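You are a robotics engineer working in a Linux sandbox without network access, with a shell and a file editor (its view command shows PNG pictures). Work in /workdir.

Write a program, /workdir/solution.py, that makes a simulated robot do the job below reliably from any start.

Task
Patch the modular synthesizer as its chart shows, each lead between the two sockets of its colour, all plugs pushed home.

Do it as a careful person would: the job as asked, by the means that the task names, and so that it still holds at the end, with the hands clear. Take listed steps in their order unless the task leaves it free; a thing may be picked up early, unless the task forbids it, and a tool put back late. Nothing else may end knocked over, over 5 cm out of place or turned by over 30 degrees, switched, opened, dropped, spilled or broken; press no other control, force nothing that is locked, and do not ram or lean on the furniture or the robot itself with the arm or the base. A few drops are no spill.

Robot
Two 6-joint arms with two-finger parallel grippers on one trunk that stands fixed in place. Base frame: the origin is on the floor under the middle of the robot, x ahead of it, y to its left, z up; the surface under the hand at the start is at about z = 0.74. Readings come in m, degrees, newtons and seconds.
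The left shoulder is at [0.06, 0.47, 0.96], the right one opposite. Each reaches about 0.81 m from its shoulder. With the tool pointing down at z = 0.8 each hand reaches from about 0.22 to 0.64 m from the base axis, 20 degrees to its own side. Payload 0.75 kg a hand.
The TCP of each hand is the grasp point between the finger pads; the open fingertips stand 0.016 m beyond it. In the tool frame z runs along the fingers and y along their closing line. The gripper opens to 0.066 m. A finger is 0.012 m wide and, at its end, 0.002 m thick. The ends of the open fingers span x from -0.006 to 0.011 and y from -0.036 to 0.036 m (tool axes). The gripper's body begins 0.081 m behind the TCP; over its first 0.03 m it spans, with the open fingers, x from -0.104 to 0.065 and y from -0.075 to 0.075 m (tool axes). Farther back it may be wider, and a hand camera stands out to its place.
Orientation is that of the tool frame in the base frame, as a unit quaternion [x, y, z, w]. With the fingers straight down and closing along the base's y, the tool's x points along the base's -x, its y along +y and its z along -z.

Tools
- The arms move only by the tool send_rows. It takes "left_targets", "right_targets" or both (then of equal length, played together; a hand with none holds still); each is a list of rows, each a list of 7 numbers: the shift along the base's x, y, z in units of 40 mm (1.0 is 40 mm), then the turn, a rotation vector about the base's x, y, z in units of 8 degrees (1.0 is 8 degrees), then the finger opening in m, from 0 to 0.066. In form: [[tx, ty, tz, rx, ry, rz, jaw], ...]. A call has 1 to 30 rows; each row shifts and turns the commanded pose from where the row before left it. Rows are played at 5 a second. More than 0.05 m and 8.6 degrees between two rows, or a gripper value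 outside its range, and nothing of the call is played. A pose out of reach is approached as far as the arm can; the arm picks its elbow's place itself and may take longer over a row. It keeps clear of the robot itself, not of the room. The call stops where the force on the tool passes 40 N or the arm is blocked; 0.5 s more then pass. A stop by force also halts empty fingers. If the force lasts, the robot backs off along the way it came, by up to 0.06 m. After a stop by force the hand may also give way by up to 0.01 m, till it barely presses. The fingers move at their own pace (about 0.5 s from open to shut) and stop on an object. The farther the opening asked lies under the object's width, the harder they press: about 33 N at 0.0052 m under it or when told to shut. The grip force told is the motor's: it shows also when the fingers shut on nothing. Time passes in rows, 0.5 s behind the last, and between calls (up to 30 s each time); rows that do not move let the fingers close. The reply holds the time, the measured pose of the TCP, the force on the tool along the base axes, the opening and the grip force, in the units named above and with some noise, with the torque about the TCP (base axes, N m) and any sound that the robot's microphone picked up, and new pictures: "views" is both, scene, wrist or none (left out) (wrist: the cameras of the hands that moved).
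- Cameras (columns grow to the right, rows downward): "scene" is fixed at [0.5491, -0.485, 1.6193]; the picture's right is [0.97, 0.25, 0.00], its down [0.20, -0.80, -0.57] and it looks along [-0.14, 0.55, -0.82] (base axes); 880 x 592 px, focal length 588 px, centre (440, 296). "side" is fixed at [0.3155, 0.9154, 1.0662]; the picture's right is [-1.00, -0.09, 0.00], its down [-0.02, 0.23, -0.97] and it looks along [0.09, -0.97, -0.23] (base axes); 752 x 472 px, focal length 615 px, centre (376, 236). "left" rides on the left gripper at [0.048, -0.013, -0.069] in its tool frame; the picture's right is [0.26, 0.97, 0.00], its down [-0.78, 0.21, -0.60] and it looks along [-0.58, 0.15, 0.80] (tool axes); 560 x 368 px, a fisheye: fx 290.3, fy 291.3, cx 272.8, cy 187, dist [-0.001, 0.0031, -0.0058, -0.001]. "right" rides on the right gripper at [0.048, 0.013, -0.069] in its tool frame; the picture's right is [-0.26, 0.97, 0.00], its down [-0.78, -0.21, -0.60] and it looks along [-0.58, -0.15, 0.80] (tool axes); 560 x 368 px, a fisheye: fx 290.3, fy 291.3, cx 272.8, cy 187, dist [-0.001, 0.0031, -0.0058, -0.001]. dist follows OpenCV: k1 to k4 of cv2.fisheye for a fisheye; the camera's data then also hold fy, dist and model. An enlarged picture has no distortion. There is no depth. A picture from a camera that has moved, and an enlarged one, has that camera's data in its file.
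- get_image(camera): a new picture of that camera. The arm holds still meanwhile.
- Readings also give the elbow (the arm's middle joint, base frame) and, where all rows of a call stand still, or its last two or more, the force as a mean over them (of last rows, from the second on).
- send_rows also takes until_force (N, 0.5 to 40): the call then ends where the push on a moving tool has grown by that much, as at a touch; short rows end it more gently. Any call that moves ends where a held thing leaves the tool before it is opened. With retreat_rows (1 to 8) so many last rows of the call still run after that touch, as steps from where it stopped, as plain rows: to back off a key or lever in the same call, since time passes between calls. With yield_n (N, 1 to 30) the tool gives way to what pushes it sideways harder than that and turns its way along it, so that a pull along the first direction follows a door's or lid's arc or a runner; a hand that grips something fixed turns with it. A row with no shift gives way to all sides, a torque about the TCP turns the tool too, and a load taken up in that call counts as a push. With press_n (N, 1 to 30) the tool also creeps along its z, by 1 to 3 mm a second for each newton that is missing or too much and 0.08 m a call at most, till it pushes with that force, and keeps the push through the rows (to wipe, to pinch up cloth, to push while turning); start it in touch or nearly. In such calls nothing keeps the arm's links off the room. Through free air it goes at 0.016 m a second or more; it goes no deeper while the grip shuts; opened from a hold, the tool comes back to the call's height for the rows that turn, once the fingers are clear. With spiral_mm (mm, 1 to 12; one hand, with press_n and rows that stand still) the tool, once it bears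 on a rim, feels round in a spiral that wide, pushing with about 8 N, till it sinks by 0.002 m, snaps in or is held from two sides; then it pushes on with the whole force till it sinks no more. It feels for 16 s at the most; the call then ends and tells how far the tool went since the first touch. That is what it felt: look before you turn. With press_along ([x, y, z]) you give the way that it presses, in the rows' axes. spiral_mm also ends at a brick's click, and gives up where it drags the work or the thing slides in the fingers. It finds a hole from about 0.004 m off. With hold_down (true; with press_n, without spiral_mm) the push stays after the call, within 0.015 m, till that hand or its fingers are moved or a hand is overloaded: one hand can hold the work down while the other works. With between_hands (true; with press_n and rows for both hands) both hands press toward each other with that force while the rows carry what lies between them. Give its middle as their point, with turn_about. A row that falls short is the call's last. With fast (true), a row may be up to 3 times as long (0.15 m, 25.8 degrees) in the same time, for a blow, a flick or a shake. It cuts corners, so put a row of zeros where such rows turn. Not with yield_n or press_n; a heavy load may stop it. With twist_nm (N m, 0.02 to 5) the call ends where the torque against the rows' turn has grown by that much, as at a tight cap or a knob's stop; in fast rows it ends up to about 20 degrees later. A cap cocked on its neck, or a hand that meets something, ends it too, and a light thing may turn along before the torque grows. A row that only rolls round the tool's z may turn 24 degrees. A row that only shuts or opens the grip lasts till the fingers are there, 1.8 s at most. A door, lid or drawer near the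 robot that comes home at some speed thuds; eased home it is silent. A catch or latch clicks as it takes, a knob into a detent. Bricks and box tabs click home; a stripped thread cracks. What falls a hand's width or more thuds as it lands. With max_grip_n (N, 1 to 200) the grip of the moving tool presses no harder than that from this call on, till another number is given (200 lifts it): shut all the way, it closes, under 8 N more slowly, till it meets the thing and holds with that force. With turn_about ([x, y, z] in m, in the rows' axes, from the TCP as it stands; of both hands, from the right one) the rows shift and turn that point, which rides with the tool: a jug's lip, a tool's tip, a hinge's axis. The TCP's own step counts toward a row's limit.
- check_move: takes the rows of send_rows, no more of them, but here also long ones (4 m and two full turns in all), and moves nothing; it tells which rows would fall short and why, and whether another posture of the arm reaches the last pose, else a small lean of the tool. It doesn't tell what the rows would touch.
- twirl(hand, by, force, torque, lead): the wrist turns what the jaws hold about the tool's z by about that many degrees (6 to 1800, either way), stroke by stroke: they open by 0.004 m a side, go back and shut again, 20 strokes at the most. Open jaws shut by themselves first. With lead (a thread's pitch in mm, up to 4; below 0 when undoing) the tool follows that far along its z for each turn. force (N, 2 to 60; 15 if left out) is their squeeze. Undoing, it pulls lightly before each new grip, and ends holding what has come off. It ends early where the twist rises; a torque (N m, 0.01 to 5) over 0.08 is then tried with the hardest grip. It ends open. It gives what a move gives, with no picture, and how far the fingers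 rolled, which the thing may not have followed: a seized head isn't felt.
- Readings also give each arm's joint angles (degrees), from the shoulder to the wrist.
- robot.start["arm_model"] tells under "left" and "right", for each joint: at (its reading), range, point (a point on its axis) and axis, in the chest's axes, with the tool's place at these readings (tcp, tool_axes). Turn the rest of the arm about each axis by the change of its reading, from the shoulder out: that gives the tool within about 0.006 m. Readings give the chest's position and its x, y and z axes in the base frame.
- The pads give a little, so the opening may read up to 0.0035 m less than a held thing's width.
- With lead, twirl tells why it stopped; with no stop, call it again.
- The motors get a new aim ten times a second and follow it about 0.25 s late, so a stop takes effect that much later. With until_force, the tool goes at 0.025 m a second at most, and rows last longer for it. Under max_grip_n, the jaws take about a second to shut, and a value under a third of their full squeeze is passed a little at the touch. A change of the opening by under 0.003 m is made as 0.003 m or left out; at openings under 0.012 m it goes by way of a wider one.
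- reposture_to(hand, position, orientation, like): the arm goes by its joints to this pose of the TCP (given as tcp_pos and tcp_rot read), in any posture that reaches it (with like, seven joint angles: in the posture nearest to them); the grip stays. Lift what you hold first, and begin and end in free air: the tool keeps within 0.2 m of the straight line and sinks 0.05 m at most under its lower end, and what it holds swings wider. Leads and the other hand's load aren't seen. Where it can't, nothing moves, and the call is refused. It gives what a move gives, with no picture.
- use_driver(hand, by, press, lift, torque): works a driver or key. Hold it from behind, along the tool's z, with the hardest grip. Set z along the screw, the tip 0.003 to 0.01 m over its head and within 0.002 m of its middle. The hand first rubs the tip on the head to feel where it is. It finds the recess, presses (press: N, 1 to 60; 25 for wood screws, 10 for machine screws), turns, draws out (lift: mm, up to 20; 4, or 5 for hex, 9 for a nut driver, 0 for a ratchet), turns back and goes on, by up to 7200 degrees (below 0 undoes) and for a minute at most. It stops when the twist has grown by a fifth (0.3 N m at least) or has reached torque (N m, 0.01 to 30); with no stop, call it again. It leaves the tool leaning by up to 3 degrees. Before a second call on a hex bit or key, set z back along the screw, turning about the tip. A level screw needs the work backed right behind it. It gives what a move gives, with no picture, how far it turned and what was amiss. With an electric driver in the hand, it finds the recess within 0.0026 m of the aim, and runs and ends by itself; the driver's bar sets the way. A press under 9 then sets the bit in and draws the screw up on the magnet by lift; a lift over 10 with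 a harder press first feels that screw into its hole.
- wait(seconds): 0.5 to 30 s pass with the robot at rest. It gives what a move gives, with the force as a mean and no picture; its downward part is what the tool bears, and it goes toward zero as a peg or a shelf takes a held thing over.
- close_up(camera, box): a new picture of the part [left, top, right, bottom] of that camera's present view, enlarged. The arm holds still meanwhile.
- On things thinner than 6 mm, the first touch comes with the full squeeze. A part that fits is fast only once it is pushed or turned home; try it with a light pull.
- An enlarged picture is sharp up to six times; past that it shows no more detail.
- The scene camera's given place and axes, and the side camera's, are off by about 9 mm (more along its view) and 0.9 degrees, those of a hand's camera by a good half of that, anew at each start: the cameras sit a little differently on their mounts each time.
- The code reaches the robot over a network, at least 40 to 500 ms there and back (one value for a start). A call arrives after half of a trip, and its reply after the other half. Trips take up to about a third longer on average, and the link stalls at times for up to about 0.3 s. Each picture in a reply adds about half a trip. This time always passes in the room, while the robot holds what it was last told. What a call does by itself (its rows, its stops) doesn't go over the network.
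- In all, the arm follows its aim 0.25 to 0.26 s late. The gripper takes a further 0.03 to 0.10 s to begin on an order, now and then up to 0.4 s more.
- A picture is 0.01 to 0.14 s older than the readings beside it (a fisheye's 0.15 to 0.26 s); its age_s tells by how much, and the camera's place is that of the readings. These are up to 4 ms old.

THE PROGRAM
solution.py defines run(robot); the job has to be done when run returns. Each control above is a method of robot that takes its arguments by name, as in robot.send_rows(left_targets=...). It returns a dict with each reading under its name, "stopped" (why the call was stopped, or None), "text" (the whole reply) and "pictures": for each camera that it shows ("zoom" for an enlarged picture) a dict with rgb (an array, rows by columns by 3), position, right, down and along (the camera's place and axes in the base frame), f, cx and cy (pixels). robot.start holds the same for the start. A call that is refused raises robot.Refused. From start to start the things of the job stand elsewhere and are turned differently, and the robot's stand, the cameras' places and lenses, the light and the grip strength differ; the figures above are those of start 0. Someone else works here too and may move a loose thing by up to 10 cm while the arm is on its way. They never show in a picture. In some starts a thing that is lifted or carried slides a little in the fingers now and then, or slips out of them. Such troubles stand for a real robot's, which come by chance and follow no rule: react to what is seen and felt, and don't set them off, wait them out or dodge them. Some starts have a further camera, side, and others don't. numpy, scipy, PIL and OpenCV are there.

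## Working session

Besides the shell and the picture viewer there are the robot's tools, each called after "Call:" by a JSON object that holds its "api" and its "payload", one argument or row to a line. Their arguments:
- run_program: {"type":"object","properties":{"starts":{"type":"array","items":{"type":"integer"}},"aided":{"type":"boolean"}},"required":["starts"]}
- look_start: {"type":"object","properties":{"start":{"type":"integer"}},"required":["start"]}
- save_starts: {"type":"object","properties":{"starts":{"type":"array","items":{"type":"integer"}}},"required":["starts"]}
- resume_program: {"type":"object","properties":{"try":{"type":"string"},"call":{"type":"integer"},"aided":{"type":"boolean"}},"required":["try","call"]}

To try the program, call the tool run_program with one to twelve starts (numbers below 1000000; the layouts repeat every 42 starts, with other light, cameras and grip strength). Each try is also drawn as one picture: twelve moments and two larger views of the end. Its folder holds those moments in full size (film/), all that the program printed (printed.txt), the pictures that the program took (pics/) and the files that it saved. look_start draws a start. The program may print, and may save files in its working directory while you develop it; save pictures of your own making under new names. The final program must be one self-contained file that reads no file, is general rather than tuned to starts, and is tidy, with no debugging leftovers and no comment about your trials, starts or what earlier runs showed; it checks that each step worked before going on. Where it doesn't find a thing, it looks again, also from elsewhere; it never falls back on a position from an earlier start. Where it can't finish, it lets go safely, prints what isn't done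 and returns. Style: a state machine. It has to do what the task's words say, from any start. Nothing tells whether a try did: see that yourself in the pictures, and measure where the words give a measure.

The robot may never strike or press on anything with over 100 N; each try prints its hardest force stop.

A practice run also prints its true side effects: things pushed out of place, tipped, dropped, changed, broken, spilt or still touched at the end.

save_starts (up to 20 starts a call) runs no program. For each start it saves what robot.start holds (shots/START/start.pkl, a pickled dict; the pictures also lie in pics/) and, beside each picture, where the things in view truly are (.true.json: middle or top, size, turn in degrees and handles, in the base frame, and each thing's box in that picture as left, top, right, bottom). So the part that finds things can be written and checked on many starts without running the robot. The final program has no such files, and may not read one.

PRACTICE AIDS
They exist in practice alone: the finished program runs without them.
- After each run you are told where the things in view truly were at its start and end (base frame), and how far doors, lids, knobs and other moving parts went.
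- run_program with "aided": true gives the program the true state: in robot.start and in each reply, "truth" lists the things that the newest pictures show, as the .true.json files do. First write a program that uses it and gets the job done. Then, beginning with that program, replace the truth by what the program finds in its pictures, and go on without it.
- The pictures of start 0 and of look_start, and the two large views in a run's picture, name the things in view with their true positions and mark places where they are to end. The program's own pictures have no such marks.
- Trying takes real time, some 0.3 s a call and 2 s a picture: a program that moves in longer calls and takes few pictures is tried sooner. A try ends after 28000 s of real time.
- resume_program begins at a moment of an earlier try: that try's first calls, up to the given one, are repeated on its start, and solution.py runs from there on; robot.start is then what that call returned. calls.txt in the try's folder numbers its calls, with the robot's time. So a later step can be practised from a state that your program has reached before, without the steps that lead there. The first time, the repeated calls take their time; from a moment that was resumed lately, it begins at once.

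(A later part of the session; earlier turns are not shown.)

Call:
{"api": "run_program", "payload": {
  "starts": [22,23,26,27,29,16,63,43,45,46,47,48]
}}

```text
start 22: the program ran to its end; ended at 1595 s after 876 calls; force stops 1, the hardest at 40 N; side effects: none; picture: runs/038_start22/film.png
truly, at the start (base frame, m): red synthesizer lead middle [0.345, 0.121, 0.743]; red synthesizer plug middle [0.29, 0.036, 0.747], turned -9.0 degrees; red synthesizer plug middle [0.326, 0.019, 0.747], turned 143.0 degrees; yellow synthesizer lead middle [0.312, -0.396, 0.743]; yellow synthesizer plug middle [0.355, -0.304, 0.747], turned 90.0 degrees; yellow synthesizer plug middle [0.387, -0.328, 0.747], turned 19.0 degrees; blue synthesizer lead middle [0.447, 0.232, 0.743]; blue synthesizer plug middle [0.385, 0.15, 0.747], turned -14.0 degrees; blue synthesizer plug middle [0.421, 0.133, 0.747], turned 109.0 degrees; white synthesizer lead middle [0.469, -0.427, 0.743]; white synthesizer plug middle [0.456, -0.326, 0.747], turned 122.0 degrees; white synthesizer plug middle [0.496, -0.329, 0.747], turned 51.0 degrees; purple synthesizer lead middle [0.512, 0.245, 0.743]; purple synthesizer plug middle [0.493, 0.145, 0.747], turned 73.0 degrees; purple synthesizer plug middle [0.533, 0.145, 0.747], turned 162.0 degrees; orange synthesizer lead middle [0.595, -0.434, 0.743]
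truly, at the end (base frame, m): red synthesizer lead middle [0.464, -0.002, 0.904]; red synthesizer plug middle [0.513, 0.038, 0.821], turned -32.0 degrees; red synthesizer plug middle [0.46, -0.016, 0.821], turned 126.0 degrees; yellow synthesizer lead middle [0.459, -0.014, 0.9]; yellow synthesizer plug middle [0.408, -0.015, 0.821], turned 63.0 degrees; yellow synthesizer plug middle [0.461, 0.039, 0.821], turned -166.0 degrees; blue synthesizer lead middle [0.442, -0.021, 0.9]; blue synthesizer plug middle [0.408, -0.069, 0.822], turned 125.0 degrees; blue synthesizer plug middle [0.409, 0.039, 0.821], turned -151.0 degrees; white synthesizer lead middle [0.488, -0.054, 0.909]; white synthesizer plug middle [0.459, -0.123, 0.821], turned -105.0 degrees; white synthesizer plug middle [0.512, -0.016, 0.821], turned 9.0 degrees; purple synthesizer lead middle [0.45, -0.072, 0.854]; purple synthesizer plug middle [0.407, -0.123, 0.821], turned -74.0 degrees; purple synthesizer plug middle [0.512, -0.07, 0.821], turned -9.0 degrees; orange synthesizer lead middle [0.445, -0.13, 0.913]
find_hole: stopped in row 4 (right hand): the force on the tool passed its limit at 40 N
find_hole: the pin does not find the hole
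insert: the left hand cannot reach its aim
All leads are patched.
seated 14 setbacks 3

start 23: the program ran to its end; ended at 1659 s after 803 calls; force stops 0; side effects: none; picture: runs/038_start23/film.png
truly, at the start (base frame, m): red synthesizer lead middle [0.3, 0.312, 0.743]; red synthesizer plug middle [0.296, 0.21, 0.747], turned 44.0 degrees; red synthesizer plug middle [0.335, 0.216, 0.747], turned 161.0 degrees; yellow synthesizer lead middle [0.356, -0.35, 0.743]; yellow synthesizer plug middle [0.298, -0.266, 0.747], turned 150.0 degrees; yellow synthesizer plug middle [0.334, -0.25, 0.747], turned 79.0 degrees; blue synthesizer lead middle [0.421, 0.315, 0.743]; blue synthesizer plug middle [0.392, 0.217, 0.747], turned 30.0 degrees; blue synthesizer plug middle [0.431, 0.213, 0.747], turned 147.0 degrees; white synthesizer lead middle [0.429, -0.374, 0.743]; white synthesizer plug middle [0.419, -0.272, 0.747], turned 121.0 degrees; white synthesizer plug middle [0.459, -0.276, 0.747], turned 50.0 degrees; purple synthesizer lead middle [0.496, 0.314, 0.743]; purple synthesizer plug middle [0.494, 0.212, 0.747], turned 46.0 degrees; purple synthesizer plug middle [0.534, 0.219, 0.747], turned 163.0 degrees; orange synthesizer lead middle [0.534, -0.339, 0.743]
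truly, at the end (base frame, m): red synthesizer lead middle [0.427, 0.043, 0.918]; red synthesizer plug middle [0.451, 0.08, 0.821], turned 53.0 degrees; red synthesizer plug middle [0.396, 0.029, 0.821], turned 60.0 degrees; yellow synthesizer lead middle [0.368, 0.058, 0.92]; yellow synthesizer plug middle [0.399, 0.083, 0.821], turned -126.0 degrees; yellow synthesizer plug middle [0.344, 0.031, 0.821], turned 98.0 degrees; blue synthesizer lead middle [0.356, 0.043, 0.861]; blue synthesizer plug middle [0.347, 0.086, 0.821], turned 70.0 degrees; blue synthesizer plug middle [0.341, -0.022, 0.821], turned 40.0 degrees; white synthesizer lead middle [0.455, -0.046, 0.867]; white synthesizer plug middle [0.39, -0.079, 0.821], turned 79.0 degrees; white synthesizer plug middle [0.448, 0.026, 0.821], turned -112.0 degrees; purple synthesizer lead middle [0.379, -0.023, 0.852]; purple synthesizer plug middle [0.339, -0.076, 0.821], turned -91.0 degrees; purple synthesizer plug middle [0.445, -0.028, 0.821], turned 99.0 degrees; orange synthesizer lead middle [0.387, -0.091, 0.905]
push_home: the plug has not snapped home
All leads are patched.
seated 14 setbacks 1

start 26: the program ran to its end; ended at 1475 s after 824 calls; force stops 0; side effects: none; picture: runs/038_start26/film.png
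truly, at the start (base frame, m): red synthesizer lead middle [0.339, 0.192, 0.743]; red synthesizer plug middle [0.314, 0.093, 0.747], turned 32.0 degrees; red synthesizer plug middle [0.354, 0.091, 0.747], turned 149.0 degrees; yellow synthesizer lead middle [0.277, -0.448, 0.743]; yellow synthesizer plug middle [0.298, -0.348, 0.747], turned 18.0 degrees; yellow synthesizer plug middle [0.335, -0.363, 0.747], turned 7.0 degrees; blue synthesizer lead middle [0.445, 0.234, 0.743]; blue synthesizer plug middle [0.41, 0.138, 0.747], turned 27.0 degrees; blue synthesizer plug middle [0.449, 0.132, 0.747], turned 144.0 degrees; white synthesizer lead middle [0.505, -0.479, 0.743]; white synthesizer plug middle [0.445, -0.397, 0.747], turned 151.0 degrees; white synthesizer plug middle [0.481, -0.38, 0.747], turned 80.0 degrees; purple synthesizer lead middle [0.519, 0.191, 0.743]; purple synthesizer plug middle [0.489, 0.094, 0.747], turned 30.0 degrees; purple synthesizer plug middle [0.528, 0.089, 0.747], turned 146.0 degrees; orange synthesizer lead middle [0.606, -0.418, 0.743]
truly, at the end (base frame, m): red synthesizer lead middle [0.442, -0.037, 0.917]; red synthesizer plug middle [0.414, -0.062, 0.821], turned 123.0 degrees; red synthesizer plug middle [0.467, -0.01, 0.821], turned -20.0 degrees; yellow synthesizer lead middle [0.394, -0.044, 0.917]; yellow synthesizer plug middle [0.415, -0.008, 0.821], turned 7.0 degrees; yellow synthesizer plug middle [0.362, -0.06, 0.821], turned 135.0 degrees; blue synthesizer lead middle [0.345, -0.064, 0.915]; blue synthesizer plug middle [0.36, -0.114, 0.821], turned -12.0 degrees; blue synthesizer plug middle [0.363, -0.007, 0.822], turned 101.0 degrees; white synthesizer lead middle [0.419, -0.102, 0.853]; white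 synthesizer plug middle [0.411, -0.17, 0.821], turned -96.0 degrees; white synthesizer plug middle [0.466, -0.063, 0.821], turned 20.0 degrees; purple synthesizer lead middle [0.414, -0.118, 0.851]; purple synthesizer plug middle [0.359, -0.168, 0.821], turned -53.0 degrees; purple synthesizer plug middle [0.464, -0.118, 0.821], turned 84.0 degrees; orange synthesizer lead middle [0.391, -0.163, 0.916]
hand_back: the plug in the right hand cannot be seen
All leads are patched.
seated 14 setbacks 1

start 27: the program ran to its end; ended at 1804 s after 1004 calls; force stops 3, the hardest at 40 N; side effects: none; picture: runs/038_start27/film.png
truly, at the start (base frame, m): red synthesizer lead middle [0.222, 0.298, 0.743]; red synthesizer plug middle [0.189, 0.201, 0.747], turned 28.0 degrees; red synthesizer plug middle [0.228, 0.196, 0.747], turned 145.0 degrees; yellow synthesizer lead middle [0.257, -0.352, 0.743]; yellow synthesizer plug middle [0.234, -0.252, 0.747], turned 128.0 degrees; yellow synthesizer plug middle [0.274, -0.251, 0.747], turned 57.0 degrees; blue synthesizer lead middle [0.317, 0.288, 0.743]; blue synthesizer plug middle [0.298, 0.187, 0.747], turned 36.0 degrees; blue synthesizer plug middle [0.338, 0.188, 0.747], turned 153.0 degrees; white synthesizer lead middle [0.384, -0.385, 0.743]; white synthesizer plug middle [0.345, -0.29, 0.747], turned 137.0 degrees; white synthesizer plug middle [0.385, -0.283, 0.747], turned 67.0 degrees; purple synthesizer lead middle [0.404, 0.306, 0.743]; purple synthesizer plug middle [0.383, 0.207, 0.747], turned 35.0 degrees; purple synthesizer plug middle [0.422, 0.206, 0.747], turned 151.0 degrees; orange synthesizer lead middle [0.45, -0.342, 0.743]
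truly, at the end (base frame, m): red synthesizer lead middle [0.428, 0.058, 0.907]; red synthesizer plug middle [0.432, 0.085, 0.821], turned 131.0 degrees; red synthesizer plug middle [0.376, 0.035, 0.822], turned -116.0 degrees; yellow synthesizer lead middle [0.389, 0.055, 0.883]; yellow synthesizer plug middle [0.324, 0.039, 0.821], turned 177.0 degrees; yellow synthesizer plug middle [0.38, 0.089, 0.821], turned 17.0 degrees; blue synthesizer lead middle [0.339, 0.036, 0.91]; blue synthesizer plug middle [0.32, -0.015, 0.821], turned 109.0 degrees; blue synthesizer plug middle [0.328, 0.093, 0.821], turned 87.0 degrees; white synthesizer lead middle [0.382, -0.019, 0.85]; white synthesizer plug middle [0.428, 0.031, 0.821], turned -113.0 degrees; white synthesizer plug middle [0.368, -0.073, 0.821], turned 54.0 degrees; purple synthesizer lead middle [0.389, -0.018, 0.861]; purple synthesizer plug middle [0.317, -0.069, 0.821], turned 126.0 degrees; purple synthesizer plug middle [0.424, -0.023, 0.821], turned 114.0 degrees; orange synthesizer lead middle [0.375, -0.081, 0.898]
push_home: the plug has not snapped home
push_home: the plug has not snapped home
push_home: the plug has not snapped home
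push_home: the plug has not snapped home
push_home: the plug has not snapped home
push_home: the plug has not snapped home
push_home: the plug has not snapped home
All leads are patched.
seated 14 setbacks 7

start 29: the program ran to its end; ended at 1463 s after 855 calls; force stops 0; side effects: none; picture: runs/038_start29/film.png
truly, at the start (base frame, m): red synthesizer lead middle [0.303, 0.315, 0.743]; red synthesizer plug middle [0.279, 0.215, 0.747], turned 33.0 degrees; red synthesizer plug middle [0.319, 0.214, 0.747], turned 150.0 degrees; yellow synthesizer lead middle [0.341, -0.383, 0.743]; yellow synthesizer plug middle [0.353, -0.282, 0.747], turned 108.0 degrees; yellow synthesizer plug middle [0.391, -0.294, 0.747], turned 38.0 degrees; blue synthesizer lead middle [0.446, 0.315, 0.745]; blue synthesizer plug middle [0.403, 0.222, 0.747], turned 165.0 degrees; blue synthesizer plug middle [0.435, 0.215, 0.747], turned 166.0 degrees; white synthesizer lead middle [0.484, -0.353, 0.743]; white synthesizer plug middle [0.444, -0.259, 0.747], turned 138.0 degrees; white synthesizer plug middle [0.483, -0.251, 0.747], turned 68.0 degrees; purple synthesizer lead middle [0.454, 0.296, 0.747]; purple synthesizer plug middle [0.471, 0.202, 0.75], turned -140.0 degrees; purple synthesizer plug middle [0.497, 0.205, 0.747], turned -149.0 degrees; orange synthesizer lead middle [0.621, -0.358, 0.743]
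truly, at the end (base frame, m): red synthesizer lead middle [0.509, 0.041, 0.875]; red synthesizer plug middle [0.448, 0.025, 0.821], turned 118.0 degrees; red synthesizer plug middle [0.497, 0.081, 0.821], turned -140.0 degrees; yellow synthesizer lead middle [0.458, 0.031, 0.889]; yellow synthesizer plug middle [0.396, 0.021, 0.821], turned 134.0 degrees; yellow synthesizer plug middle [0.445, 0.078, 0.821], turned -22.0 degrees; blue synthesizer lead middle [0.42, 0.029, 0.88]; blue synthesizer plug middle [0.393, 0.075, 0.821], turned -116.0 degrees; blue synthesizer plug middle [0.4, -0.033, 0.821], turned -98.0 degrees; white synthesizer lead middle [0.468, -0.009, 0.858]; white synthesizer plug middle [0.455, -0.083, 0.821], turned -103.0 degrees; white synthesizer plug middle [0.5, 0.027, 0.821], turned 13.0 degrees; purple synthesizer lead middle [0.463, -0.078, 0.855]; purple synthesizer plug middle [0.503, -0.027, 0.821], turned -97.0 degrees; purple synthesizer plug middle [0.403, -0.087, 0.821], turned -175.0 degrees; orange synthesizer lead middle [0.439, -0.107, 0.878]
catch: the right hand does not get at the barrel
All leads are patched.
seated 14 setbacks 1

start 16: the program ran to its end; ended at 1558 s after 823 calls; force stops 2, the hardest at 40 N; side effects: none; picture: runs/038_start16/film.png
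truly, at the start (base frame, m): red synthesizer lead middle [0.372, 0.283, 0.743]; red synthesizer plug middle [0.336, 0.188, 0.747], turned 26.0 degrees; red synthesizer plug middle [0.375, 0.181, 0.747], turned 143.0 degrees; yellow synthesizer lead middle [0.447, -0.337, 0.743]; yellow synthesizer plug middle [0.41, -0.242, 0.747], turned 137.0 degrees; yellow synthesizer plug middle [0.449, -0.235, 0.747], turned 65.0 degrees; blue synthesizer lead middle [0.439, 0.369, 0.743]; blue synthesizer plug middle [0.429, 0.268, 0.747], turned 41.0 degrees; blue synthesizer plug middle [0.469, 0.272, 0.747], turned 158.0 degrees; white synthesizer lead middle [0.513, -0.295, 0.743]; white synthesizer plug middle [0.493, -0.195, 0.747], turned 145.0 degrees; white synthesizer plug middle [0.533, -0.195, 0.747], turned 36.0 degrees; purple synthesizer lead middle [0.517, 0.383, 0.743]; purple synthesizer plug middle [0.517, 0.281, 0.747], turned 47.0 degrees; purple synthesizer plug middle [0.556, 0.289, 0.747], turned 164.0 degrees; orange synthesizer lead middle [0.572, -0.32, 0.743]
truly, at the end (base frame, m): red synthesizer lead middle [0.523, 0.08, 0.919]; red synthesizer plug middle [0.542, 0.118, 0.821], turned 88.0 degrees; red synthesizer plug middle [0.492, 0.062, 0.821], turned 55.0 degrees; yellow synthesizer lead middle [0.482, 0.086, 0.912]; yellow synthesizer plug middle [0.441, 0.059, 0.821], turned 144.0 degrees; yellow synthesizer plug middle [0.49, 0.116, 0.821], turned 19.0 degrees; blue synthesizer lead middle [0.458, 0.07, 0.909]; blue synthesizer plug middle [0.443, 0.006, 0.821], turned -171.0 degrees; blue synthesizer plug middle [0.438, 0.114, 0.821], turned -36.0 degrees; white synthesizer lead middle [0.531, 0.011, 0.91]; white synthesizer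 plug middle [0.498, -0.046, 0.821], turned 138.0 degrees; white synthesizer plug middle [0.544, 0.064, 0.821], turned 78.0 degrees; purple synthesizer lead middle [0.484, 0.012, 0.852]; purple synthesizer plug middle [0.547, 0.011, 0.821], turned 124.0 degrees; purple synthesizer plug middle [0.446, -0.048, 0.821], turned -87.0 degrees; orange synthesizer lead middle [0.477, -0.048, 0.906]
All leads are patched.
seated 14 setbacks 0

start 63: the program ran to its end; ended at 1608 s after 814 calls; force stops 1, the hardest at 40 N; side effects: none; picture: runs/038_start63/film.png
truly, at the start (base frame, m): red synthesizer lead middle [0.275, 0.356, 0.743]; red synthesizer plug middle [0.243, 0.259, 0.747], turned 29.0 degrees; red synthesizer plug middle [0.282, 0.254, 0.747], turned 145.0 degrees; yellow synthesizer lead middle [0.264, -0.318, 0.743]; yellow synthesizer plug middle [0.253, -0.217, 0.747], turned 121.0 degrees; yellow synthesizer plug middle [0.293, -0.22, 0.747], turned 51.0 degrees; blue synthesizer lead middle [0.376, 0.359, 0.743]; blue synthesizer plug middle [0.36, 0.258, 0.747], turned 38.0 degrees; blue synthesizer plug middle [0.4, 0.26, 0.747], turned 155.0 degrees; white synthesizer lead middle [0.346, -0.282, 0.743]; white synthesizer plug middle [0.361, -0.181, 0.747], turned 107.0 degrees; white synthesizer plug middle [0.398, -0.194, 0.747], turned 36.0 degrees; purple synthesizer lead middle [0.477, 0.352, 0.743]; purple synthesizer plug middle [0.443, 0.256, 0.747], turned 27.0 degrees; purple synthesizer plug middle [0.483, 0.25, 0.747], turned 144.0 degrees; orange synthesizer lead middle [0.507, -0.292, 0.743]
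truly, at the end (base frame, m): red synthesizer lead middle [0.364, 0.099, 0.918]; red synthesizer plug middle [0.347, 0.073, 0.821], turned 104.0 degrees; red synthesizer plug middle [0.397, 0.128, 0.821], turned -46.0 degrees; yellow synthesizer lead middle [0.353, 0.097, 0.894]; yellow synthesizer plug middle [0.295, 0.072, 0.821], turned 144.0 degrees; yellow synthesizer plug middle [0.345, 0.127, 0.821], turned 21.0 degrees; blue synthesizer lead middle [0.323, 0.082, 0.899]; blue synthesizer plug middle [0.296, 0.018, 0.821], turned 179.0 degrees; blue synthesizer plug middle [0.293, 0.126, 0.821], turned -44.0 degrees; white synthesizer lead middle [0.37, 0.023, 0.916]; white synthesizer plug middle [0.399, 0.074, 0.821], turned 71.0 degrees; white synthesizer plug middle [0.349, -0.035, 0.821], turned 110.0 degrees; purple synthesizer lead middle [0.356, 0.013, 0.906]; purple synthesizer plug middle [0.297, -0.036, 0.821], turned 106.0 degrees; purple synthesizer plug middle [0.4, 0.02, 0.821], turned 93.0 degrees; orange synthesizer lead middle [0.326, -0.051, 0.894]
pick: stopped in row 3 (right hand): the force on the tool passed its limit at 40 N
All leads are patched.
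seated 14 setbacks 1

start 43: the program ran to its end; ended at 1523 s after 854 calls; force stops 0; side effects: none; picture: runs/038_start43/film.png
truly, at the start (base frame, m): red synthesizer lead middle [0.255, 0.236, 0.745]; red synthesizer plug middle [0.224, 0.136, 0.747], turned 172.0 degrees; red synthesizer plug middle [0.261, 0.138, 0.747], turned -157.0 degrees; yellow synthesizer lead middle [0.246, -0.41, 0.743]; yellow synthesizer plug middle [0.26, -0.308, 0.747], turned 107.0 degrees; yellow synthesizer plug middle [0.298, -0.322, 0.747], turned 36.0 degrees; blue synthesizer lead middle [0.301, 0.239, 0.744]; blue synthesizer plug middle [0.307, 0.138, 0.747], turned 16.0 degrees; blue synthesizer plug middle [0.337, 0.145, 0.747], turned 10.0 degrees; white synthesizer lead middle [0.381, -0.405, 0.743]; white synthesizer plug middle [0.349, -0.308, 0.747], turned 133.0 degrees; white synthesizer plug middle [0.389, -0.304, 0.747], turned 62.0 degrees; purple synthesizer lead middle [0.398, 0.233, 0.743]; purple synthesizer plug middle [0.395, 0.131, 0.747], turned 45.0 degrees; purple synthesizer plug middle [0.434, 0.138, 0.747], turned 161.0 degrees; orange synthesizer lead middle [0.445, -0.401, 0.743]
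truly, at the end (base frame, m): red synthesizer lead middle [0.391, -0.001, 0.916]; red synthesizer plug middle [0.355, -0.027, 0.821], turned 114.0 degrees; red synthesizer plug middle [0.402, 0.032, 0.821], turned -27.0 degrees; yellow synthesizer lead middle [0.319, 0.039, 0.878]; yellow synthesizer plug middle [0.303, -0.031, 0.821], turned 166.0 degrees; yellow synthesizer plug middle [0.35, 0.027, 0.821], turned 1.0 degrees; blue synthesizer lead middle [0.33, -0.025, 0.904]; blue synthesizer plug middle [0.307, -0.085, 0.821], turned 136.0 degrees; blue synthesizer plug middle [0.298, 0.023, 0.821], turned -36.0 degrees; white synthesizer lead middle [0.403, -0.086, 0.911]; white synthesizer plug middle [0.364, -0.134, 0.821], turned -7.0 degrees; white synthesizer plug middle [0.406, -0.022, 0.821], turned -11.0 degrees; purple synthesizer lead middle [0.359, -0.127, 0.909]; purple synthesizer plug middle [0.411, -0.076, 0.821], turned -50.0 degrees; purple synthesizer plug middle [0.312, -0.138, 0.821], turned 74.0 degrees; orange synthesizer lead middle [0.343, -0.142, 0.916]
push_home: the plug has not snapped home
All leads are patched.
seated 14 setbacks 1

start 45: the program ran to its end; ended at 2046 s after 1091 calls; force stops 2, the hardest at 53 N; side effects: sy blue b on the floor; sy blue a is still touched; picture: runs/038_start45/film.png
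truly, at the start (base frame, m): red synthesizer lead middle [0.316, 0.3, 0.743]; red synthesizer plug middle [0.283, 0.204, 0.747], turned 27.0 degrees; red synthesizer plug middle [0.322, 0.198, 0.747], turned 144.0 degrees; yellow synthesizer lead middle [0.359, -0.34, 0.743]; yellow synthesizer plug middle [0.308, -0.251, 0.747], turned 145.0 degrees; yellow synthesizer plug middle [0.346, -0.239, 0.747], turned 74.0 degrees; blue synthesizer lead middle [0.404, 0.286, 0.743]; blue synthesizer plug middle [0.377, 0.188, 0.747], turned 32.0 degrees; blue synthesizer plug middle [0.417, 0.185, 0.747], turned 148.0 degrees; white synthesizer lead middle [0.435, -0.386, 0.743]; white synthesizer plug middle [0.415, -0.286, 0.747], turned 126.0 degrees; white synthesizer plug middle [0.455, -0.286, 0.747], turned 56.0 degrees; purple synthesizer lead middle [0.543, 0.288, 0.743]; purple synthesizer plug middle [0.497, 0.197, 0.747], turned 20.0 degrees; purple synthesizer plug middle [0.536, 0.186, 0.747], turned 137.0 degrees; orange synthesizer lead middle [0.644, -0.331, 0.743]
truly, at the end (base frame, m): red synthesizer lead middle [0.467, 0.048, 0.916]; red synthesizer plug middle [0.433, 0.026, 0.821], turned 111.0 degrees; red synthesizer plug middle [0.48, 0.084, 0.821], turned -21.0 degrees; yellow synthesizer lead middle [0.395, 0.063, 0.918]; yellow synthesizer plug middle [0.428, 0.08, 0.821], turned -138.0 degrees; yellow synthesizer plug middle [0.381, 0.022, 0.821], turned 58.0 degrees; blue synthesizer lead middle [0.131, -0.094, 0.12]; blue synthesizer plug middle [0.111, 0.055, 0.147], turned 180.0 degrees; blue synthesizer plug middle [0.211, -0.178, 0.021], turned -165.0 degrees; white synthesizer lead middle [0.44, -0.028, 0.893]; white synthesizer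 plug middle [0.485, 0.031, 0.821], turned -143.0 degrees; white synthesizer plug middle [0.441, -0.081, 0.822], turned 82.0 degrees; purple synthesizer lead middle [0.426, -0.044, 0.909]; purple synthesizer plug middle [0.39, -0.086, 0.821], turned -30.0 degrees; purple synthesizer plug middle [0.489, -0.023, 0.821], turned 112.0 degrees; orange synthesizer lead middle [0.402, -0.081, 0.858]
insert: stopped in row 4 (left hand): the force on the tool passed its limit at 53 N
find_hole: the left hand cannot reach its aim
hand_back: the right hand missed the pin
catch: the plug slipped out of the right hand
pick: the left hand missed the barrel
pick: the left hand does not get at the barrel
pick: the blue lead is nowhere to be seen
pick: the left hand missed the barrel
pick: the left hand missed the barrel
pick: the left hand missed the barrel
pick: stopped in row 3 (left hand): the force on the tool passed its limit at 40 N
pick: the left hand does not get at the barrel
seated 12 setbacks 12

start 46: the program ran to its end; ended at 1532 s after 776 calls; force stops 0; side effects: none; picture: runs/038_start46/film.png
truly, at the start (base frame, m): red synthesizer lead middle [0.375, 0.313, 0.743]; red synthesizer plug middle [0.333, 0.22, 0.747], turned 23.0 degrees; red synthesizer plug middle [0.372, 0.211, 0.747], turned 139.0 degrees; yellow synthesizer lead middle [0.454, -0.293, 0.743]; yellow synthesizer plug middle [0.414, -0.199, 0.747], turned 138.0 degrees; yellow synthesizer plug middle [0.453, -0.191, 0.747], turned 67.0 degrees; blue synthesizer lead middle [0.424, 0.401, 0.743]; blue synthesizer plug middle [0.437, 0.3, 0.747], turned 54.0 degrees; blue synthesizer plug middle [0.475, 0.313, 0.747], turned 171.0 degrees; white synthesizer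 lead middle [0.535, -0.234, 0.743]; white synthesizer plug middle [0.499, -0.139, 0.747], turned 136.0 degrees; white synthesizer plug middle [0.539, -0.132, 0.747], turned 65.0 degrees; purple synthesizer lead middle [0.528, 0.384, 0.743]; purple synthesizer plug middle [0.53, 0.282, 0.747], turned 48.0 degrees; purple synthesizer plug middle [0.569, 0.291, 0.747], turned 165.0 degrees; orange synthesizer lead middle [0.686, -0.243, 0.743]
truly, at the end (base frame, m): red synthesizer lead middle [0.534, 0.139, 0.917]; red synthesizer plug middle [0.556, 0.18, 0.821], turned 41.0 degrees; red synthesizer plug middle [0.501, 0.129, 0.821], turned 71.0 degrees; yellow synthesizer lead middle [0.456, 0.178, 0.908]; yellow synthesizer plug middle [0.504, 0.183, 0.821], turned -149.0 degrees; yellow synthesizer plug middle [0.449, 0.132, 0.821], turned 85.0 degrees; blue synthesizer lead middle [0.421, 0.115, 0.892]; blue synthesizer plug middle [0.452, 0.185, 0.821], turned -3.0 degrees; blue synthesizer plug middle [0.446, 0.078, 0.821], turned 168.0 degrees; white synthesizer lead middle [0.524, 0.066, 0.905]; white synthesizer plug middle [0.553, 0.126, 0.821], turned 79.0 degrees; white synthesizer plug middle [0.495, 0.021, 0.821], turned 158.0 degrees; purple synthesizer lead middle [0.507, 0.01, 0.874]; purple synthesizer plug middle [0.443, 0.024, 0.821], turned 30.0 degrees; purple synthesizer plug middle [0.55, 0.072, 0.821], turned 125.0 degrees; orange synthesizer lead middle [0.485, 0.007, 0.906]
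All leads are patched.
seated 14 setbacks 0

start 47: the program ran to its end; ended at 1856 s after 963 calls; force stops 1, the hardest at 40 N; side effects: none; picture: runs/038_start47/film.png
truly, at the start (base frame, m): red synthesizer lead middle [0.361, 0.267, 0.745]; red synthesizer plug middle [0.308, 0.179, 0.747], turned 159.0 degrees; red synthesizer plug middle [0.346, 0.166, 0.747], turned 160.0 degrees; yellow synthesizer lead middle [0.308, -0.398, 0.743]; yellow synthesizer plug middle [0.325, -0.297, 0.747], turned 105.0 degrees; yellow synthesizer plug middle [0.362, -0.311, 0.747], turned 35.0 degrees; blue synthesizer lead middle [0.407, 0.244, 0.745]; blue synthesizer plug middle [0.399, 0.142, 0.747], turned 3.0 degrees; blue synthesizer plug middle [0.438, 0.147, 0.747], turned 7.0 degrees; white synthesizer lead middle [0.487, -0.409, 0.743]; white synthesizer plug middle [0.455, -0.312, 0.747], turned 133.0 degrees; white synthesizer plug middle [0.495, -0.307, 0.747], turned 62.0 degrees; purple synthesizer lead middle [0.535, 0.24, 0.745]; purple synthesizer plug middle [0.497, 0.144, 0.747], turned 169.0 degrees; purple synthesizer plug middle [0.534, 0.139, 0.747], turned 170.0 degrees; orange synthesizer lead middle [0.618, -0.405, 0.743]
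truly, at the end (base frame, m): red synthesizer lead middle [0.49, 0.002, 0.917]; red synthesizer plug middle [0.51, 0.039, 0.821], turned 67.0 degrees; red synthesizer plug middle [0.456, -0.012, 0.821], turned 37.0 degrees; yellow synthesizer lead middle [0.444, -0.011, 0.903]; yellow synthesizer plug middle [0.458, 0.041, 0.821], turned 14.0 degrees; yellow synthesizer plug middle [0.404, -0.011, 0.821], turned 170.0 degrees; blue synthesizer lead middle [0.421, 0.001, 0.91]; blue synthesizer plug middle [0.406, 0.044, 0.821], turned 156.0 degrees; blue synthesizer plug middle [0.402, -0.064, 0.821], turned -19.0 degrees; white synthesizer lead middle [0.465, -0.059, 0.858]; white synthesizer plug middle [0.452, -0.121, 0.821], turned 160.0 degrees; white synthesizer plug middle [0.508, -0.014, 0.821], turned 91.0 degrees; purple synthesizer lead middle [0.441, -0.069, 0.846]; purple synthesizer plug middle [0.4, -0.119, 0.821], turned -100.0 degrees; purple synthesizer plug middle [0.506, -0.068, 0.821], turned 126.0 degrees; orange synthesizer lead middle [0.439, -0.122, 0.911]
hand_over: the right hand does not get at the barrel
catch: the right hand missed the barrel
catch: the hanging plug is out of sight
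catch: the hanging plug cannot be seen
catch: the hanging plug cannot be seen
catch: the right hand cannot reach its aim
catch: the right hand cannot reach its aim
catch: the hanging plug cannot be seen
catch: the right hand does not get at the barrel
All leads are patched.
seated 14 setbacks 9

start 48: the program ran to its end; ended at 1382 s after 800 calls; force stops 0; side effects: none; picture: runs/038_start48/film.png
truly, at the start (base frame, m): red synthesizer lead middle [0.332, 0.232, 0.745]; red synthesizer plug middle [0.251, 0.172, 0.747], turned 139.0 degrees; red synthesizer plug middle [0.28, 0.142, 0.747], turned 138.0 degrees; yellow synthesizer lead middle [0.299, -0.403, 0.743]; yellow synthesizer plug middle [0.29, -0.302, 0.747], turned 120.0 degrees; yellow synthesizer plug middle [0.33, -0.306, 0.747], turned 49.0 degrees; blue synthesizer lead middle [0.349, 0.254, 0.745]; blue synthesizer plug middle [0.366, 0.15, 0.747], turned 1.0 degrees; blue synthesizer plug middle [0.407, 0.173, 0.747], turned 23.0 degrees; white synthesizer lead middle [0.425, -0.411, 0.743]; white synthesizer plug middle [0.409, -0.311, 0.747], turned 124.0 degrees; white synthesizer plug middle [0.449, -0.312, 0.747], turned 53.0 degrees; purple synthesizer lead middle [0.473, 0.245, 0.743]; purple synthesizer plug middle [0.442, 0.148, 0.747], turned 29.0 degrees; purple synthesizer plug middle [0.481, 0.143, 0.747], turned 146.0 degrees; orange synthesizer lead middle [0.525, -0.421, 0.743]
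truly, at the end (base frame, m): red synthesizer lead middle [0.398, -0.003, 0.912]; red synthesizer plug middle [0.359, -0.015, 0.821], turned 77.0 degrees; red synthesizer plug middle [0.412, 0.038, 0.821], turned 71.0 degrees; yellow synthesizer lead middle [0.346, -0.008, 0.909]; yellow synthesizer plug middle [0.36, 0.039, 0.821], turned 20.0 degrees; yellow synthesizer plug middle [0.307, -0.013, 0.821], turned 126.0 degrees; blue synthesizer lead middle [0.28, -0.014, 0.896]; blue synthesizer plug middle [0.306, -0.067, 0.821], turned -16.0 degrees; blue synthesizer plug middle [0.308, 0.041, 0.821], turned 38.0 degrees; white synthesizer lead middle [0.407, -0.082, 0.852]; white synthesizer plug middle [0.356, -0.123, 0.821], turned 48.0 degrees; white synthesizer plug middle [0.411, -0.016, 0.821], turned -149.0 degrees; purple synthesizer lead middle [0.35, -0.076, 0.853]; purple synthesizer plug middle [0.304, -0.121, 0.821], turned 152.0 degrees; purple synthesizer plug middle [0.41, -0.07, 0.821], turned 144.0 degrees; orange synthesizer lead middle [0.329, -0.121, 0.915]
find_hole: another cord lies under the plug
All leads are patched.
seated 14 setbacks 1
```

```bash
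cd /workdir && ls && wc -l src/*.py && cat runs/038_start45/notes.txt | cut -c1-220 | tail -150
```

```text
__pycache__
build.py
calls.py
dbg.py
dev.py
devlog.py
e1.py
e2.py
e3.py
e4.py
e5.py
e6.py
e7.py
e8.py
e9.py
ed.py
evalset.py
exp.py
f0.txt
f1.txt
fake.out
fake.py
layouts.pkl
lib.py
mont.py
ov.py
pics
pics.py
pk2.py
resume.txt
runs
sb.py
shots
solution.py
src
src_c10
src_c11
src_c3
src_c4
src_c5
src_c7a
src_c9a
src_old
start0
stub.py
t1.py
t10.py
t11.py
t12.py
t13.py
t14.py
t15.py
t16.py
t17.py
t2.py
t20.py
t21.py
t22.py
t23.py
t3.py
t30.py
t31.py
t32.py
t4.py
t40.py
t41.py
t42.py
t43.py
t44.py
t45.py
t46.py
t47.py
t48.py
t49.py
t5.py
t50.py
t51.py
t52.pkl
t52.py
t53.py
t54.py
t55.py
t56.py
t57.py
t58.py
t59.py
t6.py
t60.py
t61.py
t7.py
t8.py
t9.py
v
vis.py
   178 src/a_base.py
    48 src/b_arm.py
   205 src/c_motion.py
   101 src/e_sight.py
   224 src/f_plug.py
   129 src/g_panel.py
    46 src/g_sheet.py
   212 src/h_room.py
   301 src/i_plans.py
   215 src/j_work.py
   435 src/k_job.py
  2094 total
!! 790 pick: the left hand missed the barrel
792 recover blue t=1395 real=2751
797 pick blue t=1402 real=2760
   277 lying [539 611 746 177 50.7]
   278 lying
   279 lying
   280 lying
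   281 lying
   282 lying
   283 lying
   284 lying
   285 lying
   286 lying
   287 lying
   288 lying [505 551 748 -109 55.6]
   289 lying [614 568 746 -49.6 53.5]
   289 pick left barrel 0.0 inserter left ((2, 2), (0, 2))
   290 take 55.0 [11.9 3.3 -66.1] 0.34
   291 take 20.0 [-3.0 -3.7 -12.9] 0.37
   292 take 0.0 [-7.7 -0.6 -2.7] 0.41
   293 take 0.0 [-4.6 -1.2 -2.5] 0.41
   294 take 0.0 [-6.3 -1.5 -0.5] 0.41
!! 841 pick: the left hand does not get at the barrel
843 recover blue t=1522 real=2999
   295 climb 0 [3.3 0.3 9.8]
850 pick blue t=1532 real=3012
   296 lying
   297 lying
   298 lying
   299 lying
   300 lying
   301 lying [568 498 751 -4.7 51.6] [583 505 747 5.5 51.0]
   302 lying
   303 lying
   304 lying
   305 lying
   306 lying
   307 lying [591 486 747 -146 50.4]
   308 lying
   309 lying
   310 lying [615 581 746 109 53.2] [532 491 747 173 46.5]
   311 lying
   312 lying
!! 893 pick: the blue lead is nowhere to be seen
895 recover blue t=1674 real=3247
895 pick blue t=1674 real=3247
   314 lying [605 501 747 45.8 56.1] [550 469 747 -166 51.8]
   314 pick left barrel 0.0 inserter left ((2, 2), (0, 2))
   315 take 55.0 [-18.0 -14.2 -55.1] 0.41
   316 take 20.0 [-5.0 3.8 -19.5] 0.32
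   317 take 0.0 [-1.0 -3.6 0.6] 0.20
   318 take 0.0 [0.55 -0.07 0.28] 0.17
   318 width 3.7
!! 908 pick: the left hand missed the barrel
910 recover blue t=1701 real=3289
915 pick blue t=1708 real=3296
   320 lying [574 614 746 156 54.5]
   321 lying [521 482 746 158 52.3] [607 580 746 119 45.8]
   321 pick left barrel 0.0 inserter left ((2, 2), (0, 2))
   322 take 55.0 [-1.5 -22.1 -57.8] 0.42
   323 take 20.0 [1.9 0.2 -20.8] 0.28
   324 take 0.0 [-0.6 -3.2 -3.8] 0.17
   325 take 0.0 [-0.8 -3.0 -3.4] 0.18
   326 take 0.0 [-0.8 -2.9 -3.4] 0.17
   326 width 3.7
!! 932 pick: the left hand missed the barrel
934 recover blue t=1733 real=3345
939 pick blue t=1740 real=3353
   328 lying [625 594 747 -34.0 57.1]
   329 lying
   330 lying
   331 lying
   332 lying
   333 lying
   334 lying
   335 lying
   336 lying
   337 lying
   338 lying
   339 lying [576 493 749 -23.3 47.2]
   340 lying [629 583 746 -47.2 51.7]
   340 pick left barrel 0.0 inserter left ((2, 2), (0, 2))
   341 take 55.0 [6.3 12.2 -72.4] 0.42
   342 take 20.0 [-9.1 -11.0 -8.7] 0.33
   343 take 0.0 [-3.0 -5.9 -3.3] 0.22
   344 take 0.0 [-2.8 -5.1 -3.1] 0.15
   345 take 0.0 [-3.0 -4.7 -2.9] 0.18
   345 width 3.5
!! 984 pick: the left hand missed the barrel
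986 recover blue t=1861 real=3544
   346 climb 0 [0.7 -0.2 6.6]
991 pick blue t=1867 real=3551
   347 lying [645 505 747 50.4 52.8] [601 470 746 -0.8 50.7]
   347 pick left barrel 0.0 inserter left ((2, 2), (0, 2))
   348 take 55.0 [7.9 -19.1 -56.4] 0.42
   349 take 20.0 [-5.9 5.6 -27.8] 0.35
   350 take 0.0 [5.3 -6.0 -0.6] 0.35
   351 take 0.0 [8.3 -4.6 -0.5] 0.37
!! 1003 pick: stopped in row 3 (left hand): the force on the tool passed its limit at 40 N
1005 recover blue t=1886 real=3584
1010 check_plugs blue t=1893 real=3591
   353 height (3, 1) [-1.7 0.9 1.3] -0.2 0.25
   354 height (1, 0) [-2.4 0.4 1.2] -1.1 0.59
   355 height (2, 0) [-2.1 0.3 0.8] -0.7 0.28
   356 height (3, 2) [-0.7 1.4 1.5] 0.1 0.76
   357 height (3, 0) [-1.5 0.9 1.2] -0.1 0.47
   358 height (4, 1) [-1.02 0.18 0.64] 0.2 0.53
   359 height (2, 1) [-1.04 -0.11 0.25] -0.3 0.41
   360 height (4, 2) [-0.91 0.39 0.44] -0.0 0.71
   361 height (1, 1) [-1.4 0.2 1.4] -0.2 0.96
   362 height (0, 0) [-2.4 -0.3 1.4] -1.3 0.97
   363 height (1, 2) [-1.7 1.1 2.5] -0.4 0.73
   364 height (0, 1) [-2.8 0.3 2.8] -1.6 0.95
   365 height (3, 1) [-0.9 -1.0 2.7] 1.0 0.52
   366 height (1, 0) [0.31 -0.39 0.68] 0.6 0.06
   367 height (2, 0) [-0.12 -0.62 1.27] 0.8 0.44
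   368 height (3, 2) [0.5 -1.0 2.4] 1.6 0.68
   369 height (3, 0) [-1.5 -1.0 2.5] 0.8 0.83
   370 height (4, 1) [-1.3 -0.5 3.7] 1.8 0.87
   371 height (2, 1) [0.20 -0.64 1.18] 0.8 0.49
   372 height (4, 2) [0.69 0.12 0.86] 2.2 0.36
   373 height (1, 1) [0.5 -0.8 1.4] 1.0 0.93
   374 height (0, 0) [0.45 -0.01 0.86] 1.0 0.57
   375 height (1, 2) [0.49 -0.78 1.05] 0.5 0.95
   376 height (0, 1) [0.38 -0.36 0.96] 0.8 0.78
   376 rises (3, 1)0.0 (1, 0)-0.7 (2, 0)-0.2 (3, 2)0.2/0.6 (3, 0)0.0/-0.3 (4, 1)0.3/0.7 (2, 1)-0.2/-0.0 (4, 2)0.1/1.2 (1, 1)0.3/0.2 (0, 0)-0.8/0.2 (1, 2)0.0/-0.3 (0, 1)-1.2/-0.0
1037 pick blue t=0 real=3630
   377 lying
   378 lying
   379 lying
   380 lying
   381 lying
   382 lying
   383 lying
   384 lying
   385 lying
   386 lying
   387 lying [632 492 748 -145 57.3]
   388 lying [617 609 746 -12.5 52.0]
   388 pick left barrel 0.0 inserter left ((2, 2), (0, 2))
   389 take 55.0 [10.5 0.2 -69.5] 0.33
   390 take 20.0 [-5.1 3.9 -27.7] 0.25
   391 take 0.0 [-8.9 1.5 -17.3] 0.18
   392 take 0.0 [-9.0 1.7 -17.1] 0.20
   393 take 0.0 [-9.1 2.0 -16.9] 0.16
!! 1080 pick: the left hand does not get at the barrel
1082 recover blue t=2031 real=3819
   394 climb 0 [6.5 5.0 21.0]
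   394 climb 25 [11.4 -11.5 5.3]
   394 climb -25 [1.4 -0.0 6.0]
```

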